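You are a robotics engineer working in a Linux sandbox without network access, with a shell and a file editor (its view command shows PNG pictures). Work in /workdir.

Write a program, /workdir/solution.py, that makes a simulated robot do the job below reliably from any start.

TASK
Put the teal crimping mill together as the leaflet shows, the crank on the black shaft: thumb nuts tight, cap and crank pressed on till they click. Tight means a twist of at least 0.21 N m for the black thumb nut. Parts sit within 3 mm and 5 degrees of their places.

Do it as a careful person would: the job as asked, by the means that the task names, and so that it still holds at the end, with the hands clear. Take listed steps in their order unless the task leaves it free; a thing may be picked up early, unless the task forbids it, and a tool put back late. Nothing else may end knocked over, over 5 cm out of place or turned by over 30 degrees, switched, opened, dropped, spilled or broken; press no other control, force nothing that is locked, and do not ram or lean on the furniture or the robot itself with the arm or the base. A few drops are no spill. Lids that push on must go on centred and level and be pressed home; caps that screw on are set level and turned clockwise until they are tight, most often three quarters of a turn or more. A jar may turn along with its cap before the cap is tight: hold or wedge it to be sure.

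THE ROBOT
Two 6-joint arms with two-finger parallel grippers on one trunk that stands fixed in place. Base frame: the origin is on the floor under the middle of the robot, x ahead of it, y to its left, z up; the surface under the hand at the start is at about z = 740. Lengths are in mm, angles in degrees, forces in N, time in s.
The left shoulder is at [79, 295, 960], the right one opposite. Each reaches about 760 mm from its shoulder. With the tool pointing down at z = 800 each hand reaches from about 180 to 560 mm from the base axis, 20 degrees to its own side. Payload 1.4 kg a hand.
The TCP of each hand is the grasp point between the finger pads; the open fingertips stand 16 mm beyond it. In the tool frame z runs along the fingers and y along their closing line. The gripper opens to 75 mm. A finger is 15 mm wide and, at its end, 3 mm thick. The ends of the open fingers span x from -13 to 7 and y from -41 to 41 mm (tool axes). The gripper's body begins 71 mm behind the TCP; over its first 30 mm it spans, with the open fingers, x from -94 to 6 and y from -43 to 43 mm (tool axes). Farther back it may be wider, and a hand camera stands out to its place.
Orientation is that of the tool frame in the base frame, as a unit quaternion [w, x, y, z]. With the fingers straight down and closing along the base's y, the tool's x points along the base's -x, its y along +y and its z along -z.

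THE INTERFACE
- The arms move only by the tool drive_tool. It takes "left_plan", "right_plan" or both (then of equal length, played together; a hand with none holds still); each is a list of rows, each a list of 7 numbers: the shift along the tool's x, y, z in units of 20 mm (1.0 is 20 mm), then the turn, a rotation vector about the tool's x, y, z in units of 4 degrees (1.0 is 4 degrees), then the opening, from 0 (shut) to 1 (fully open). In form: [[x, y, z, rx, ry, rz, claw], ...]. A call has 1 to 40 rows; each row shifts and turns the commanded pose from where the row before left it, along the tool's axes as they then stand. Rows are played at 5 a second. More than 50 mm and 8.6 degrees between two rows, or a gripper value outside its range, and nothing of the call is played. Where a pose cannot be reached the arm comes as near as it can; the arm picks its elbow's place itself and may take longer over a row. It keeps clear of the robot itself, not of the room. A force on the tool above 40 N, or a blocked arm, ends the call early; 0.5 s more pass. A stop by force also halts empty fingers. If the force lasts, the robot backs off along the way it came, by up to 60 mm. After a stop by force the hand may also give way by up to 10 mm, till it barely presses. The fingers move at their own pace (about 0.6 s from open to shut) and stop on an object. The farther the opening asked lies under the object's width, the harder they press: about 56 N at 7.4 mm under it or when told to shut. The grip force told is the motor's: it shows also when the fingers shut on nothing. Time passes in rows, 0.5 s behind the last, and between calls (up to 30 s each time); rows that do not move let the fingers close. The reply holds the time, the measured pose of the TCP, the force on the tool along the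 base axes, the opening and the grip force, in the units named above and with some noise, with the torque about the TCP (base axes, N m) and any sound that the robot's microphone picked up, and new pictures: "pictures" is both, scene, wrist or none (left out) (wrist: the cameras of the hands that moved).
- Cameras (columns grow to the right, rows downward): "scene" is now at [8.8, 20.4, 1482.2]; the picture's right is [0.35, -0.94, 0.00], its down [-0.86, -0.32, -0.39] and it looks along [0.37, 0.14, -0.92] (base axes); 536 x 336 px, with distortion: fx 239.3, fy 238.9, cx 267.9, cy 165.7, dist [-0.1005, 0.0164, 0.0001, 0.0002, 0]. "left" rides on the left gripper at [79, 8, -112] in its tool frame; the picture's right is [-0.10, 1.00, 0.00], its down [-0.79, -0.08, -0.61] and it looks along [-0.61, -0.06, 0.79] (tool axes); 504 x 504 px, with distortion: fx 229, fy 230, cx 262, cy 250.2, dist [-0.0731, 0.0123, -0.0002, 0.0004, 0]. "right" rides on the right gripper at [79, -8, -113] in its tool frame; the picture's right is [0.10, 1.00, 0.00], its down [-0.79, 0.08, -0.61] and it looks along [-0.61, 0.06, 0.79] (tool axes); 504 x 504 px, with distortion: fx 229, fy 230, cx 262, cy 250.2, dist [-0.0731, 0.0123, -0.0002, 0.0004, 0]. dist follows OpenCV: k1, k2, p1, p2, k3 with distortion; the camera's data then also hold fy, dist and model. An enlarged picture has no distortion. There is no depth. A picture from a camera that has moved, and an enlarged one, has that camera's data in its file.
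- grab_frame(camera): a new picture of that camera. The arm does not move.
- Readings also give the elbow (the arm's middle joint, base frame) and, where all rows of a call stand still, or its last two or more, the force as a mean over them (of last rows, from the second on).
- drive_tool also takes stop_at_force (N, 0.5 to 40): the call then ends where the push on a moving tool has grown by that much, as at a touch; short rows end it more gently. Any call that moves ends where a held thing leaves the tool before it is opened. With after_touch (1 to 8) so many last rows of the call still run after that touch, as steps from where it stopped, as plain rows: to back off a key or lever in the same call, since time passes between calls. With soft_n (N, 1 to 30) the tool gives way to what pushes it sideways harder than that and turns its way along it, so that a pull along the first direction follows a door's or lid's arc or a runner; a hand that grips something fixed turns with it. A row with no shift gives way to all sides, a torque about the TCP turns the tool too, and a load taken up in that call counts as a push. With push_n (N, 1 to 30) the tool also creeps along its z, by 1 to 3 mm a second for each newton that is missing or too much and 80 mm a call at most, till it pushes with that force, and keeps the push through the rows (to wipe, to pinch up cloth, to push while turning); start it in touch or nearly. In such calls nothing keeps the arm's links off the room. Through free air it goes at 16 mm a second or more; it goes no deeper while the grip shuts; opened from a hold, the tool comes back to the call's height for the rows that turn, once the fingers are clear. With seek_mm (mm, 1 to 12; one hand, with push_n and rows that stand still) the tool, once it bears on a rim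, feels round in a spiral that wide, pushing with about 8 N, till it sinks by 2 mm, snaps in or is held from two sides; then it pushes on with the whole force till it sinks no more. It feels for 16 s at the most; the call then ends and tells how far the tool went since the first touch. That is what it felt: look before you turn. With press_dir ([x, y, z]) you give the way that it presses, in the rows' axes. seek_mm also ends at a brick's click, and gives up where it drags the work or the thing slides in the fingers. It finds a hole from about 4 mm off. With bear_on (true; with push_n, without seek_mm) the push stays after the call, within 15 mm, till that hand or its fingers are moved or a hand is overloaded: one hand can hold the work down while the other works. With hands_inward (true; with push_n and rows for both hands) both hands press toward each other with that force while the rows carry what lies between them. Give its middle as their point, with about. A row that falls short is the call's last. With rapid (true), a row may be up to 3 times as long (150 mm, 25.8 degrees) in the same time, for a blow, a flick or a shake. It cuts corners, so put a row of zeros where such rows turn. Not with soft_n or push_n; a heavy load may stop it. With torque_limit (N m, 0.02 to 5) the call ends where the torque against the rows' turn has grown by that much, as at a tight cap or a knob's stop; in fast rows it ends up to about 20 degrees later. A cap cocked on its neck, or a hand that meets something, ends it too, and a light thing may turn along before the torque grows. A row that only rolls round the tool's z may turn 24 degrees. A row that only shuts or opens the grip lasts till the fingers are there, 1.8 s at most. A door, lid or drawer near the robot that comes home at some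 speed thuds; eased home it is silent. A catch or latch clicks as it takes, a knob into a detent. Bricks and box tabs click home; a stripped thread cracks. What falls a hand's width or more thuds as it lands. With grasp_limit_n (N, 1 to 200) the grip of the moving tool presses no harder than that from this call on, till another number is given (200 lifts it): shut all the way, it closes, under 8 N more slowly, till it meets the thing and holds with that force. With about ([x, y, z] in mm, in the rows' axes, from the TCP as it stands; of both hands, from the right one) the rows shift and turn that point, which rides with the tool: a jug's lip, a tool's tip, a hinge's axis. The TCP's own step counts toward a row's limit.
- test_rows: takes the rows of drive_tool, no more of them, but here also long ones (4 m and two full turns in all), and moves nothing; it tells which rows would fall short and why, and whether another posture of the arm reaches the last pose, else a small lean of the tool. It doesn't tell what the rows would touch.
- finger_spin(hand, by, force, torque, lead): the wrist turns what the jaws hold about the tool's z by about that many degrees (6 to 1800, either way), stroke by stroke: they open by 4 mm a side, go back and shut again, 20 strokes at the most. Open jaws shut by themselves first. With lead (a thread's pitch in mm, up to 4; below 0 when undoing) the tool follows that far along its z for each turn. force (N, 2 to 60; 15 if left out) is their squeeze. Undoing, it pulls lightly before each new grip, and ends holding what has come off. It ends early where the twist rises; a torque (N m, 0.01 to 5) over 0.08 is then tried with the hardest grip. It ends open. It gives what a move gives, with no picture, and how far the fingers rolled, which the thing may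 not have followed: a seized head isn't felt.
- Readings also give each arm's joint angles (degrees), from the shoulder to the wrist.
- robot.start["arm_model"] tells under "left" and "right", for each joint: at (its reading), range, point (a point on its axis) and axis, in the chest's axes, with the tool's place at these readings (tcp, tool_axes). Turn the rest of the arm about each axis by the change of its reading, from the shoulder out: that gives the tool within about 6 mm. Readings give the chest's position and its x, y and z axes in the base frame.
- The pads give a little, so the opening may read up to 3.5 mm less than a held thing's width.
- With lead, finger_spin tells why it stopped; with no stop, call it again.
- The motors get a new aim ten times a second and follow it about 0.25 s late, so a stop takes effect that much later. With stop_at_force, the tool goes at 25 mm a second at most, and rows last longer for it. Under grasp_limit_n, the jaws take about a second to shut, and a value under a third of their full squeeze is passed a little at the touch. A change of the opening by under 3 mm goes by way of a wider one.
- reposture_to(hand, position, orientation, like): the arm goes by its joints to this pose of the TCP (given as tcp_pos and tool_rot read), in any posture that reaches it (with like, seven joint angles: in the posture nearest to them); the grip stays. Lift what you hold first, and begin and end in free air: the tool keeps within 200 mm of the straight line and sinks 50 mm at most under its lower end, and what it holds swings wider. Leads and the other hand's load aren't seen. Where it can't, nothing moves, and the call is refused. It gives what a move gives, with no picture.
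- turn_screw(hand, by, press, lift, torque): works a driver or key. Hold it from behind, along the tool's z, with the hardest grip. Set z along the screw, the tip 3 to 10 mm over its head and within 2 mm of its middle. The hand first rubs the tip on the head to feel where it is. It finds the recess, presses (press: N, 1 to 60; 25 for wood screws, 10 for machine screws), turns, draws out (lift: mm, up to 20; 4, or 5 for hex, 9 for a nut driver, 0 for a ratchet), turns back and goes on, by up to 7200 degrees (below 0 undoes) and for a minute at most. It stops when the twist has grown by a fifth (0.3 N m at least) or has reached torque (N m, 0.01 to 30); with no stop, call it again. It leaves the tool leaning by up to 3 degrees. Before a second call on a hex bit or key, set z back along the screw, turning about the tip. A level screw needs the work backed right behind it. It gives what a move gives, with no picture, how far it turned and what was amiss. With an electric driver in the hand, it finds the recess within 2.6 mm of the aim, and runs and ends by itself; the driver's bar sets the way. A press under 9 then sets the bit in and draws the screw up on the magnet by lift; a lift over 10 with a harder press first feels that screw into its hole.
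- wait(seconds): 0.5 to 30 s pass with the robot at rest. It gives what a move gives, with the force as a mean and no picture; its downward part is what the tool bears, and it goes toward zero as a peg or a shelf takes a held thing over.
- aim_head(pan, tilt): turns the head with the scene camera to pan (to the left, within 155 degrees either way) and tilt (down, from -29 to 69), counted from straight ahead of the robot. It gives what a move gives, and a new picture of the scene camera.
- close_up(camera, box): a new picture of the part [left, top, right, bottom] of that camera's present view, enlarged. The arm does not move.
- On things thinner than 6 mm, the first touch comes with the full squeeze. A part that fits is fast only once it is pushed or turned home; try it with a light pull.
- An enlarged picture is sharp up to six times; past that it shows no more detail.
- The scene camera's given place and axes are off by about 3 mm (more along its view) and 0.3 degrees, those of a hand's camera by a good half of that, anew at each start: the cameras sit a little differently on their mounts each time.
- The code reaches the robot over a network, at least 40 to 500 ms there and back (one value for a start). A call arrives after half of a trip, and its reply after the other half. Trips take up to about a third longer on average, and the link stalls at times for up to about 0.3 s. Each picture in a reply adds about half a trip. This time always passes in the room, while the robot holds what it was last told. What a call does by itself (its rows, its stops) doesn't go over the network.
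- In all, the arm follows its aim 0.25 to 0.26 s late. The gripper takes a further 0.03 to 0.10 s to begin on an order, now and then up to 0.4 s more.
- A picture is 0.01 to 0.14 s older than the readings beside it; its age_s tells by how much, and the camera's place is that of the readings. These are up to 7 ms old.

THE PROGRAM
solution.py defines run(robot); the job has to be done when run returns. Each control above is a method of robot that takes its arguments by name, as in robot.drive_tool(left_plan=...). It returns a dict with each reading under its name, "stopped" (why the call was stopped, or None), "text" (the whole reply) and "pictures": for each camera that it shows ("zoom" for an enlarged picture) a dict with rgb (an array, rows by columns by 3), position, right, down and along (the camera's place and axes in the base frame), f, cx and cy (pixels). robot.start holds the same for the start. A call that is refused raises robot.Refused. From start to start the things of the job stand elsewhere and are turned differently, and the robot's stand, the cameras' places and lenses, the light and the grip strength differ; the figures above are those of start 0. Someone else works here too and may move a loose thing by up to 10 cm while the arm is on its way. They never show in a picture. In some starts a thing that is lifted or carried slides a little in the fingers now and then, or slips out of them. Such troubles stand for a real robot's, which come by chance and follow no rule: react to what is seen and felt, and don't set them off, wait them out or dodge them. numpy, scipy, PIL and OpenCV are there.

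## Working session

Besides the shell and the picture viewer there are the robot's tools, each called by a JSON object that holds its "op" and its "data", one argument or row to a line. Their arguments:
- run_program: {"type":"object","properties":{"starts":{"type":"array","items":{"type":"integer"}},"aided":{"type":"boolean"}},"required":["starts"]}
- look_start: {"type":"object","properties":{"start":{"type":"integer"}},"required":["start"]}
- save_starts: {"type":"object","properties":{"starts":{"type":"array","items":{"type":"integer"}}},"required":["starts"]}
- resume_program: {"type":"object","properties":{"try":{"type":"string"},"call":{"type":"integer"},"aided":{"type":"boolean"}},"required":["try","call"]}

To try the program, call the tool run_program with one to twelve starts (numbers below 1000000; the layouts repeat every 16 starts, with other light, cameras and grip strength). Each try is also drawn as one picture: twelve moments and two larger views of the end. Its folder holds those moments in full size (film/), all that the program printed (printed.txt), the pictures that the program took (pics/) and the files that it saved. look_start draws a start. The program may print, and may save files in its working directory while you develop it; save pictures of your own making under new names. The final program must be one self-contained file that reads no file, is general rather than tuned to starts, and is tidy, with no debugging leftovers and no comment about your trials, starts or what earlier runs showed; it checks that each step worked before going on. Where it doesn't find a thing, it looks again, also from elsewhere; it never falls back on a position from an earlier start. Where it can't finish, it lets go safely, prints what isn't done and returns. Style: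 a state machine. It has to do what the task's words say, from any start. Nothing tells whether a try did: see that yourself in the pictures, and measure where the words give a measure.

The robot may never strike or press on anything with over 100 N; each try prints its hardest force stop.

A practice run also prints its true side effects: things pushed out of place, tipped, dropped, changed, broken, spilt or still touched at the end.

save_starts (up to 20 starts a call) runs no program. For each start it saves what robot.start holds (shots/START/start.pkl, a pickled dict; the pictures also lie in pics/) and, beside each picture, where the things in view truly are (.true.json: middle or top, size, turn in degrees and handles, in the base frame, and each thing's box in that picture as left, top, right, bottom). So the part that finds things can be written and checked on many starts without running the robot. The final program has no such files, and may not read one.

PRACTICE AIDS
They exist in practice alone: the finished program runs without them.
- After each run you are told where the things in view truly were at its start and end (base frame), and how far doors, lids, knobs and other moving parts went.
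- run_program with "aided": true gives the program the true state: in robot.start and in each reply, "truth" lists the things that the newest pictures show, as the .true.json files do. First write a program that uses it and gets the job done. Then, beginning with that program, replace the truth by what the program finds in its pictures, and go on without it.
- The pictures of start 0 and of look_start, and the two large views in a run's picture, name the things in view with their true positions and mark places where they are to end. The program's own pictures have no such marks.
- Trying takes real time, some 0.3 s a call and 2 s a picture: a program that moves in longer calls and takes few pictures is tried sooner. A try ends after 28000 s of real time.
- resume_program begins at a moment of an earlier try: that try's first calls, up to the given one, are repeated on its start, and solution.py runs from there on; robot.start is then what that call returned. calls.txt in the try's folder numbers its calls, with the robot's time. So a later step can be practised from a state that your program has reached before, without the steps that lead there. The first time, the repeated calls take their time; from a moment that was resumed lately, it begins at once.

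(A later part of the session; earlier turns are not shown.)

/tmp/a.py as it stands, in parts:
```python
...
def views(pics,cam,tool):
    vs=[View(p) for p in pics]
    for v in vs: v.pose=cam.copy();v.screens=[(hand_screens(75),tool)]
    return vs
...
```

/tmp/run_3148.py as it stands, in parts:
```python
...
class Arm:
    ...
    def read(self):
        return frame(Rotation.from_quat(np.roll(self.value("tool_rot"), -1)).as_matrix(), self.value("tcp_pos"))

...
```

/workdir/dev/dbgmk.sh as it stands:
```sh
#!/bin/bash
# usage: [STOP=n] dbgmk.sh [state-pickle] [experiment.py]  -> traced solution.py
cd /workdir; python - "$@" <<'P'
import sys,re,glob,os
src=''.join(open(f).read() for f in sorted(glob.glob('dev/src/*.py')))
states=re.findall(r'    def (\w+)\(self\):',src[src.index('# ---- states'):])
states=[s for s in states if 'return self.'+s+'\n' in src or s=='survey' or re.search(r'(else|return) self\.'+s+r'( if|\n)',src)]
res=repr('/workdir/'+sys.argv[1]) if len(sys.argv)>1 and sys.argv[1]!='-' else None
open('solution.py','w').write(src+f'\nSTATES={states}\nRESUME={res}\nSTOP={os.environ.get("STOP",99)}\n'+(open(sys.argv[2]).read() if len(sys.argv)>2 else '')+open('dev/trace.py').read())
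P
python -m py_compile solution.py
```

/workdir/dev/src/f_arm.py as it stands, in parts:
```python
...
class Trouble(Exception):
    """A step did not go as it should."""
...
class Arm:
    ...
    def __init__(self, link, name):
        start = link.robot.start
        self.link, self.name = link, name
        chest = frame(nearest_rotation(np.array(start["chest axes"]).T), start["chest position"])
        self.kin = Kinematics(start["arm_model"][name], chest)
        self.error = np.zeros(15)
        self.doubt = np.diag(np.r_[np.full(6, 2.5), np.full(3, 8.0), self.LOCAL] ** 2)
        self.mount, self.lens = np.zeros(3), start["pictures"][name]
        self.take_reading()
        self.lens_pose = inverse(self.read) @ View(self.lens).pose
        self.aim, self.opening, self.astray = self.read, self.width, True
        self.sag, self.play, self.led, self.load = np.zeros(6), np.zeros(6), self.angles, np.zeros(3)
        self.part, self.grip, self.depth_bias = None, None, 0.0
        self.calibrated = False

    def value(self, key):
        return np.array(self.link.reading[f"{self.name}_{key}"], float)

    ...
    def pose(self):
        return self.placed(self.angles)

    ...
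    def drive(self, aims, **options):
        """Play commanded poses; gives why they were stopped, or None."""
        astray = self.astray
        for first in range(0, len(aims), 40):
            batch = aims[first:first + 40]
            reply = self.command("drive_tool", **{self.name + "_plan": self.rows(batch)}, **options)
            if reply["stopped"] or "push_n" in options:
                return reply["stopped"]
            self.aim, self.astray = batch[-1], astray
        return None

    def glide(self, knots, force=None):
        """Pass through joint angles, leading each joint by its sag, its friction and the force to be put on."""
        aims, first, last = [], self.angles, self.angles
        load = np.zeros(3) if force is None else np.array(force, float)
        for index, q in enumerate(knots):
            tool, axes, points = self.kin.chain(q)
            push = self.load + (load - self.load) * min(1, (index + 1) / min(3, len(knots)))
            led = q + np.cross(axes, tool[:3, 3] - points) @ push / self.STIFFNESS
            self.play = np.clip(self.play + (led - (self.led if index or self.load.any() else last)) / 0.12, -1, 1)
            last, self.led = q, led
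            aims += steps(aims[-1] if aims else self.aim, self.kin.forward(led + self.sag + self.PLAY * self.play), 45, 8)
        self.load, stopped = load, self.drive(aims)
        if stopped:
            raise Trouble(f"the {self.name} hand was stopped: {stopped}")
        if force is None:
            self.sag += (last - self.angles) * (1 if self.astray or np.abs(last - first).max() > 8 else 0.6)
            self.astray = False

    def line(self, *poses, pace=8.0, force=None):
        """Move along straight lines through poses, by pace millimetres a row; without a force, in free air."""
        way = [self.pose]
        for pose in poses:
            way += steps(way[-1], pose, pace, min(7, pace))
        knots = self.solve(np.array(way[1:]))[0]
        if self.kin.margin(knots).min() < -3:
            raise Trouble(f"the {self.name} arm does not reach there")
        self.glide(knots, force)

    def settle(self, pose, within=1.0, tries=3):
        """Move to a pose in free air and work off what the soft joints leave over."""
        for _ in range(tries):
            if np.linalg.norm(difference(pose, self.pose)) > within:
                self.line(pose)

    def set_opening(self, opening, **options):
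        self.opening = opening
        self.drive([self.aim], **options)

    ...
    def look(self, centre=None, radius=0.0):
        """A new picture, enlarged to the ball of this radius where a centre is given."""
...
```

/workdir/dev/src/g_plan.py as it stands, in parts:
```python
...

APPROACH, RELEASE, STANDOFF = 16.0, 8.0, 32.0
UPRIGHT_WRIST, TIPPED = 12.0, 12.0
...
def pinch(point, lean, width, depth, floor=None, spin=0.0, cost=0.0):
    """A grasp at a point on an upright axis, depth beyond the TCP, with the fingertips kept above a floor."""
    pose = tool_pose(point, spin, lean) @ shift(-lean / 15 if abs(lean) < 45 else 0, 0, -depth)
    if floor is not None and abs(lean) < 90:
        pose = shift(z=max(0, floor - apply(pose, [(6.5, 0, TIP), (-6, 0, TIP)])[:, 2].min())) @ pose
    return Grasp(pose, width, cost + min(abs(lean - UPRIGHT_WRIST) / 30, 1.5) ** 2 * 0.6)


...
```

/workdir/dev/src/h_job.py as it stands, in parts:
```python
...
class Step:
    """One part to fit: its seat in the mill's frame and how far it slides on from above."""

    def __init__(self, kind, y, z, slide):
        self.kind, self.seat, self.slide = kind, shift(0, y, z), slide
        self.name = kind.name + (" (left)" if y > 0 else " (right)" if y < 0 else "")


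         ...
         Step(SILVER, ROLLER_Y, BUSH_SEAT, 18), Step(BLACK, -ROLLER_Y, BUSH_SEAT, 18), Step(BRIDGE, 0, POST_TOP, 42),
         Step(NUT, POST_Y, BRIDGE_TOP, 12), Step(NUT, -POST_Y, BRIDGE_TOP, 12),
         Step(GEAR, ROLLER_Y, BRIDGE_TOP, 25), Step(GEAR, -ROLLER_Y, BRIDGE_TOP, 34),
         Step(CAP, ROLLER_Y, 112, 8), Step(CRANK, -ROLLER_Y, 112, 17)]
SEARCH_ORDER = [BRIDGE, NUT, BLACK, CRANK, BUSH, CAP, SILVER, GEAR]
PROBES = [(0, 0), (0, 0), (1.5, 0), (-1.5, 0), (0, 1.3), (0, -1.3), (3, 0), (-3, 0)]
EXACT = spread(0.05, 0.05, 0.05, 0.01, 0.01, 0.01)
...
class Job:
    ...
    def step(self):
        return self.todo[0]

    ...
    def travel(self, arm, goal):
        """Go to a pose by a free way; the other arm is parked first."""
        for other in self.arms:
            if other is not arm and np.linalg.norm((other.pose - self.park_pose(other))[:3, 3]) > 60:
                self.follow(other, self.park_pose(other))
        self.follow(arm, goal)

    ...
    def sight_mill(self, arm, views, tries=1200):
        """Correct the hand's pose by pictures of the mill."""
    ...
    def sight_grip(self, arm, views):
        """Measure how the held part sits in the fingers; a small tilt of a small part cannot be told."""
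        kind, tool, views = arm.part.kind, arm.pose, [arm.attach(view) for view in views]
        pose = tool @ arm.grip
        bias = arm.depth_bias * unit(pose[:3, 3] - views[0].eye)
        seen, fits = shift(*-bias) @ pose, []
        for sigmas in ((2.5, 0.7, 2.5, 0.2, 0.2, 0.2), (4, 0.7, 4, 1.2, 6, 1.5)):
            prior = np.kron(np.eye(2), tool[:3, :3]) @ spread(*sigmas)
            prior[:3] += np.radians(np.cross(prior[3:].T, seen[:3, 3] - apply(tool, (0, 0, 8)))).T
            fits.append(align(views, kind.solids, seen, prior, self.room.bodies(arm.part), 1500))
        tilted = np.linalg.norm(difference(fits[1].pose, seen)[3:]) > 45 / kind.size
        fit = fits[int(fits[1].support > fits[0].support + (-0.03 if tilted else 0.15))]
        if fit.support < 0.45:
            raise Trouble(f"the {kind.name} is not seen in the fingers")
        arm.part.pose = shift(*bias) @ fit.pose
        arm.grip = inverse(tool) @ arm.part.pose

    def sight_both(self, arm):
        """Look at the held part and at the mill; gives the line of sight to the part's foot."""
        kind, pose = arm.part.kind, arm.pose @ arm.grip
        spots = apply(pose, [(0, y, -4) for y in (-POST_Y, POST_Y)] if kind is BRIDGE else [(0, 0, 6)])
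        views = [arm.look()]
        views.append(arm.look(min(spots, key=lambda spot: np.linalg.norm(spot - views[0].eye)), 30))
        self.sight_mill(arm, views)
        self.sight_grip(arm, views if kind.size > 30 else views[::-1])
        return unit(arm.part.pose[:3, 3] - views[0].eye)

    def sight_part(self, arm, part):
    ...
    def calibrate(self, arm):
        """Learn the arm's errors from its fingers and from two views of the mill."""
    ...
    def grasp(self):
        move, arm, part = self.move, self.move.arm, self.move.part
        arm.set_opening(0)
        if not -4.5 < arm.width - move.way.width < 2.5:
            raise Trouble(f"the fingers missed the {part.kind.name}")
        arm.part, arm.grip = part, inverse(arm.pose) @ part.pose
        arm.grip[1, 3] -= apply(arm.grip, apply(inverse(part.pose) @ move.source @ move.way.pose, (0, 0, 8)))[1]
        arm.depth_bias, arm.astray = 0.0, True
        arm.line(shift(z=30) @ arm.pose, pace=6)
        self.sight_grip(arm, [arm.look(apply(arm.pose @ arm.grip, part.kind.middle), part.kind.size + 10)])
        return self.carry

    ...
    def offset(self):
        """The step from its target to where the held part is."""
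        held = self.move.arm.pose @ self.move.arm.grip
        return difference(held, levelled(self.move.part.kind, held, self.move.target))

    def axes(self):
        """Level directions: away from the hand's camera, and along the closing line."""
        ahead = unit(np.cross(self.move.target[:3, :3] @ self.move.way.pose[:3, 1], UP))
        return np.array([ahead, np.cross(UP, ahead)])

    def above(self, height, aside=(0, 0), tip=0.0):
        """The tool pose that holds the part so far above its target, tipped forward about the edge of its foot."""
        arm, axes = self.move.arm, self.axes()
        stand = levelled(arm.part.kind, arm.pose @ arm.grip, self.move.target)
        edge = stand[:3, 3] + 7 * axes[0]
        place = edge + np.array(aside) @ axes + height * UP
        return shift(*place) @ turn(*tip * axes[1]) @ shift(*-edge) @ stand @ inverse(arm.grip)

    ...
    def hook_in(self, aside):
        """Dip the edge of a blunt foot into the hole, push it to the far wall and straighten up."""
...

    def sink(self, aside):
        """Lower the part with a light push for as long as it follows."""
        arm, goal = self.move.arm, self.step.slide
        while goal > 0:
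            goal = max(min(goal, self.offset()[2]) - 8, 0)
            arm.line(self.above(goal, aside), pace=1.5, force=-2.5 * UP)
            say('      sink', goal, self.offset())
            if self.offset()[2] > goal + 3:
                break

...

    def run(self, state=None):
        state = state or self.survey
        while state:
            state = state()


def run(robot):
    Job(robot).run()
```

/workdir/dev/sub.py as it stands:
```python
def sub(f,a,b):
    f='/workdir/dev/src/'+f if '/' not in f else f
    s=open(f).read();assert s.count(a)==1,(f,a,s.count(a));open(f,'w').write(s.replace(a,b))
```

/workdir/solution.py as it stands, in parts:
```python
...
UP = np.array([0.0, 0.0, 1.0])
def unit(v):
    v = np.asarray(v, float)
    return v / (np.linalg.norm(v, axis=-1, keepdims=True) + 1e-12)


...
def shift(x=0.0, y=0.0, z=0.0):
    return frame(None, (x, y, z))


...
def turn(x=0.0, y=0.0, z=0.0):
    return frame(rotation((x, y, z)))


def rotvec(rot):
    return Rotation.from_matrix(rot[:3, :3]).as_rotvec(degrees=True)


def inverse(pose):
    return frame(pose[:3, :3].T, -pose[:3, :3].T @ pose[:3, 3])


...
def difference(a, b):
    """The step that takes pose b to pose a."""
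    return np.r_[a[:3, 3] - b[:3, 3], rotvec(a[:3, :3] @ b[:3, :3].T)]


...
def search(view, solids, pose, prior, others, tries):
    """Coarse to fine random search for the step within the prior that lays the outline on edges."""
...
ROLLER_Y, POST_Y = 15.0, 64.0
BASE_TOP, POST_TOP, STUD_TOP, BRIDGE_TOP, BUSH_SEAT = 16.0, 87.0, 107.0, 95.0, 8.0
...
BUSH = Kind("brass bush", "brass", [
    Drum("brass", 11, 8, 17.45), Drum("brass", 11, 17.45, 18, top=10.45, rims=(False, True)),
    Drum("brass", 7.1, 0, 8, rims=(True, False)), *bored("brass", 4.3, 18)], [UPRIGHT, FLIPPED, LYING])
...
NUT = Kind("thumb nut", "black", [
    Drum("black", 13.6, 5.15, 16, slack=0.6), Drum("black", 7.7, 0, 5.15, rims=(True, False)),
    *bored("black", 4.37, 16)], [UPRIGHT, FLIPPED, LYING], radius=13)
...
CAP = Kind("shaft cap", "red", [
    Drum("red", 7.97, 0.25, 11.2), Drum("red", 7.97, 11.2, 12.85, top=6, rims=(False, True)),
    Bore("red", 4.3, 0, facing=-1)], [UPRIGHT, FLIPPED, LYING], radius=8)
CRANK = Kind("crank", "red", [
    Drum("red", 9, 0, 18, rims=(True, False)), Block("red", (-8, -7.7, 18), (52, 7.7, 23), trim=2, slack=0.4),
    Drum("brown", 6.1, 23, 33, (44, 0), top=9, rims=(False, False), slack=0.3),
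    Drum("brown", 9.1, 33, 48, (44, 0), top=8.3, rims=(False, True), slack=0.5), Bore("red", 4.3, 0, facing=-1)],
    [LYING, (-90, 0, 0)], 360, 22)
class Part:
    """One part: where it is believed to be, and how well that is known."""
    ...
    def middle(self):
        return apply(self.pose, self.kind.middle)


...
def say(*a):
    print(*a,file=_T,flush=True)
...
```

```bash
cd /workdir
python - <<'E'
import sys;sys.path.insert(0,'dev')
from sub import sub
sub('f_arm.py','''    def glide(self, knots, force=None):
        """Pass through joint angles, leading each joint by its sag, its friction and the force to be put on."""''','''    def glide(self, knots, force=None, **options):
        """Pass through joint angles, leading each joint by its sag, its friction and the force to be put on."""''')
sub('f_arm.py','''        self.load, stopped = load, self.drive(aims)
        if stopped:
            raise Trouble(f"the {self.name} hand was stopped: {stopped}")
        if force is None:
            self.sag += (last - self.angles) * (1 if self.astray or np.abs(last - first).max() > 8 else 0.6)
            self.astray = False
''','''        self.load, stopped = load, self.drive(aims, **options)
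        if stopped:
            self.load = np.zeros(3)
            if not ("torque_limit" in options and "torque" in stopped):
                raise Trouble(f"the {self.name} hand was stopped: {stopped}")
        elif force is None:
            self.sag += (last - self.angles) * (1 if self.astray or np.abs(last - first).max() > 8 else 0.6)
            self.astray = False
        return not stopped
''')
sub('f_arm.py','def line(self, *poses, pace=8.0, force=None):','def line(self, *poses, pace=8.0, force=None, **options):')
sub('f_arm.py','        self.glide(knots, force)\n','        return self.glide(knots, force, **options)\n')
sub('f_arm.py','min(7, pace))','min(7.6, pace))')
sub('f_arm.py','self.PLAY * self.play), 45, 8)','self.PLAY * self.play), 45, 8.4)')
sub('f_arm.py','''            if reply["stopped"] or "push_n" in options:
''','''            if reply["stopped"]:
''')
sub('f_arm.py','self.part, self.grip, self.depth_bias = None, None, 0.0','self.part, self.grip = None, None')
sub('h_job.py','''        bias = arm.depth_bias * unit(pose[:3, 3] - views[0].eye)
        seen, fits = shift(*-bias) @ pose, []
''','''        seen, fits = pose, []
''')
sub('h_job.py','arm.part.pose = shift(*bias) @ fit.pose','arm.part.pose = fit.pose')
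sub('h_job.py','arm.depth_bias, arm.astray = 0.0, True','arm.astray = True')
sub('h_job.py','''        arm.set_opening(0)
        if not -4.5''','''        arm.set_opening(0, grasp_limit_n=200)
        if not -4.5''')
sub('h_job.py','''        """Look at the held part and at the mill; gives the line of sight to the part's foot."""''','''        """Look at the held part and at the mill."""''')
sub('h_job.py','''        return unit(arm.part.pose[:3, 3] - views[0].eye)
''','')
sub('h_job.py','''    """One part to fit: its seat in the mill's frame and how far it slides on from above."""

    def __init__(self, kind, y, z, slide):
        self.kind, self.seat, self.slide = kind, shift(0, y, z), slide
''','''    """One part to fit: its seat on the mill, and how far above it the part first touches and comes to rest."""

    def __init__(self, kind, y, z, slide, rest=0.0):
        self.kind, self.seat, self.slide, self.rest = kind, shift(0, y, z), slide, rest
''')
sub('h_job.py','Step(NUT, POST_Y, BRIDGE_TOP, 12), Step(NUT, -POST_Y, BRIDGE_TOP, 12),','Step(NUT, POST_Y, BRIDGE_TOP, 12, 7.3), Step(NUT, -POST_Y, BRIDGE_TOP, 12, 7.3),')
sub('h_job.py','Step(CAP, ROLLER_Y, 112, 8), Step(CRANK, -ROLLER_Y, 112, 17)]','Step(CAP, ROLLER_Y, 111.5, 8.5, 3), Step(CRANK, -ROLLER_Y, 111.5, 17.5, 4)]')
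sub('h_job.py','PROBES = [(0, 0), (0, 0), (1.5, 0), (-1.5, 0), (0, 1.3), (0, -1.3), (3, 0), (-3, 0)]','PROBES = [(0, 0), (0, 0), (0, 0), (1.2, 0), (-1.2, 0), (0, 0), (0, 1), (0, -1), (2.5, 0), (-2.5, 0), (0, 0), (0, 0)]')
s=open('dev/src/h_job.py').read()
a=s.index('    def sink(self');b=s.index('    def run(self, state')
s=s[:a]+'''    def hover(self, height, aside):
        """Come down through free air to a height just over a rim, as truly as the joints allow."""
        arm = self.move.arm
        arm.line(self.above(height + 3, aside), pace=2)
        self.sight_both(arm)
        arm.line(self.above(height, aside), pace=1.5)
        for _ in range(2):
            if np.linalg.norm(self.offset()[:2] - (aside @ self.axes())[:2]) > 0.7:
                arm.line(self.above(height + 3, aside), self.above(height, aside), pace=1.5)

    def sink(self, aside):
        """Lower the part for as long as it follows; where it catches, push it down and toward the middle."""
        arm, rest = self.move.arm, self.step.rest
        while True:
            height = self.offset()[2]
            arm.line(self.above(max(height - 7, rest - 2), aside), pace=1.2, force=0 * UP)
            say('      sink', self.offset())
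            if rest + 1.5 < self.offset()[2] < height - 4.5:
                continue
            self.sight_both(arm)
            miss = self.offset()
            say('      miss', miss)
            if miss[2] < rest + 1.5:
                return True
            inward = aside @ self.axes() - np.r_[miss[:2], 0]
            arm.line(*[self.above(miss[2] - 2.5, aside)] * 4, force=inward / max(1, np.linalg.norm(inward)) - 4 * UP)
            say('      push', self.offset())
            if self.offset()[2] > miss[2] - 2:
                return False

    def insert(self):
        arm, rim = self.move.arm, self.step.slide
        for aside in np.array(PROBES):
            if self.step.kind is BUSH:
                self.hook_in(aside)
            else:
                self.hover(rim + 2.5, aside)
            if self.sink(aside):
                return self.press_held if self.step.kind is CAP else self.release
            rim = min(self.offset()[2], self.step.slide)
            arm.line(shift(z=5) @ arm.pose, pace=2, force=0 * UP)
        raise Trouble(f"the {arm.part.kind.name} does not go into its place")

    def push_home(self, arm):
        """Press straight down, harder and harder, until there is a click."""
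        self.link.heard = ""
        for force in range(6, 34, 3):
            arm.line(*[arm.pose] * 3, force=-force * UP)
            say('      press', force, self.offset() if arm.part else arm.pose[:3, 3], arm.value('wrist_force'))
            if "click" in self.link.heard:
                break
        for share in (0.6, 0.3, 0):
            arm.line(*[arm.pose] * 3, force=-share * force * UP)
        return "click" in self.link.heard

    def press_held(self):
        self.push_home(self.move.arm)
        self.sight_both(self.move.arm)
        return self.release

    def release(self):
        move, arm = self.move, self.move.arm
        arm.line(arm.pose, arm.pose, force=0 * UP)
        arm.set_opening(move.way.width + RELEASE)
        move.part.pose, arm.part, arm.astray = shift(z=self.step.rest) @ move.target, None, True
        arm.line(arm.pose @ shift(z=-STANDOFF), pace=5)
        return {NUT: self.screw, CRANK: self.press}.get(self.step.kind, self.finish)

    def reach_for(self, stand, ways, turns):
        """Bring a hand to where it can follow the part at this stand through the turns; gives the hand and the grasp."""
        part, options = self.move.part, []
        for arm in self.arms:
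            for way in ways:
                tools = [stand @ turn(z=spin) @ way.pose for spin in turns]
                costs = self.room.cost(arm, np.array([tools[0] @ shift(z=-STANDOFF), *tools]), way.width + LOOSE, [part])
                options.append((costs.mean() + costs.max() + way.cost + 0.3 * (arm is not self.move.arm), arm, way))
        cost, arm, way = min(options, key=lambda option: option[0])
        if not np.isfinite(cost):
            return None, None
        if not arm.calibrated:
            self.calibrate(arm)
        tool, arm.opening = stand @ turn(z=turns[0]) @ way.pose, way.width + LOOSE
        self.travel(arm, tool @ shift(z=-STANDOFF))
        for back in (STANDOFF, 16):
            arm.settle(tool @ shift(z=-back), 1.5, 2)
            self.sight_mill(arm, [arm.look()])
        arm.line(tool, pace=4)
        return arm, way

    def screw(self):
        ways = [pinch((0, 0, 12), lean, 28, 9, 5, spin) for lean in (12, 0, 24, 36) for spin in range(0, 360, 20)]
        for stroke in (160, 120, 80, 40):
            arm, way = self.reach_for(self.seat, ways, range(0, -stroke - 1, -20))
            if arm:
                break
        else:
            raise Trouble("no hand has room to turn the thumb nut")
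        arc = [self.seat @ turn(z=spin) @ way.pose for spin in np.linspace(0, -stroke, int(stroke / 7.5) + 2)]
        for _ in range(2700 // stroke):
            arm.set_opening(0, grasp_limit_n=20)
            if not arm.line(*arc[1:], force=0 * UP, torque_limit=0.12):
                break
            arm.set_opening(way.width + LOOSE)
            arm.line(*arc[-2::-1])
        self.way, self.move.arm = way, arm
        return self.tighten

    def tighten(self):
        arm, way = self.move.arm, self.way
        arm.set_opening(way.width + LOOSE)
        now = rotvec(inverse(self.seat) @ arm.pose @ inverse(way.pose))[2]
        arm.line(self.seat @ turn(z=now) @ way.pose)
        arm.set_opening(0, grasp_limit_n=200)
        for k in range(1, 30):
            goal = self.seat @ turn(z=now - 2 * k) @ way.pose
            arm.line(goal, goal, force=0 * UP)
            say('      twist', k, round(float(arm.value('moment')[2]), 2), difference(arm.pose, goal), arm.width, [t['yaw'] for t in _R if 'nut' in t['name'] and t['centre'][2] > 800])
            if arm.value('moment')[2] > TWIST:
                break
        arm.line(arm.pose, force=0 * UP)
        arm.set_opening(way.width + LOOSE)
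        arm.line(arm.pose @ shift(z=-STANDOFF), pace=5)
        return self.finish

    def press(self):
        ways = [pinch((0, 0, 27), lean, -LOOSE, 15, spin=spin) for lean in (12, 0, 24, 36) for spin in range(0, 360, 20)]
        knob = Part(NUT, self.move.part.pose @ shift(44, 0, 34))
        self.room.parts.append(knob)
        arm, way = self.reach_for(self.move.part.pose, ways, [0])
        self.room.parts.remove(knob)
        arm.line(shift(z=-7) @ arm.pose, pace=1.5, force=0 * UP)
        self.push_home(arm)
        arm.line(shift(z=30) @ arm.pose, pace=5)
        return self.finish

    def finish(self):
        self.move.part.pose, self.move.part.fitted = self.move.target, True
        self.done.append(self.todo.pop(0))
        return self.plan

'''+s[b:]
open('dev/src/h_job.py','w').write(s)
sub('h_job.py','EXACT =','TWIST = 0.4\nEXACT =')
sub('g_plan.py','APPROACH, RELEASE, STANDOFF = 16.0, 8.0, 32.0','APPROACH, LOOSE, RELEASE, STANDOFF = 16.0, 10.0, 8.0, 32.0')
sub('dev/dbgmk.sh',"""states=[s for s in states if 'return self.'+s+'\\n' in src or s=='survey' or re.search(r'(else|return) self\\.'+s+r'( if|\\n)',src)]""","""states=[s for s in states if s=='survey' or any(re.search(r'self\\.'+s+r'( if|\\n|,|\\}|\\)(?!\\[))',l+'\\n') for l in src.split('\\n') if l.strip().startswith('return '))]
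states=[s for s in states if s not in('seat','step')]""")
E
dev/dbgmk.sh; grep ^STATES solution.py; python dev/mock.py 1 2>&1 | tail -3; tail -12 /tmp/mock/trace.txt
```

```text
STATES=['survey', 'plan', 'approach', 'grasp', 'carry', 'offset', 'line_up', 'insert', 'press_held', 'release', 'screw', 'tighten', 'press', 'finish']
Still running in the background as job /tmp/bash_jobs.1000/64dd1c2ff54b (pid 5005).
```

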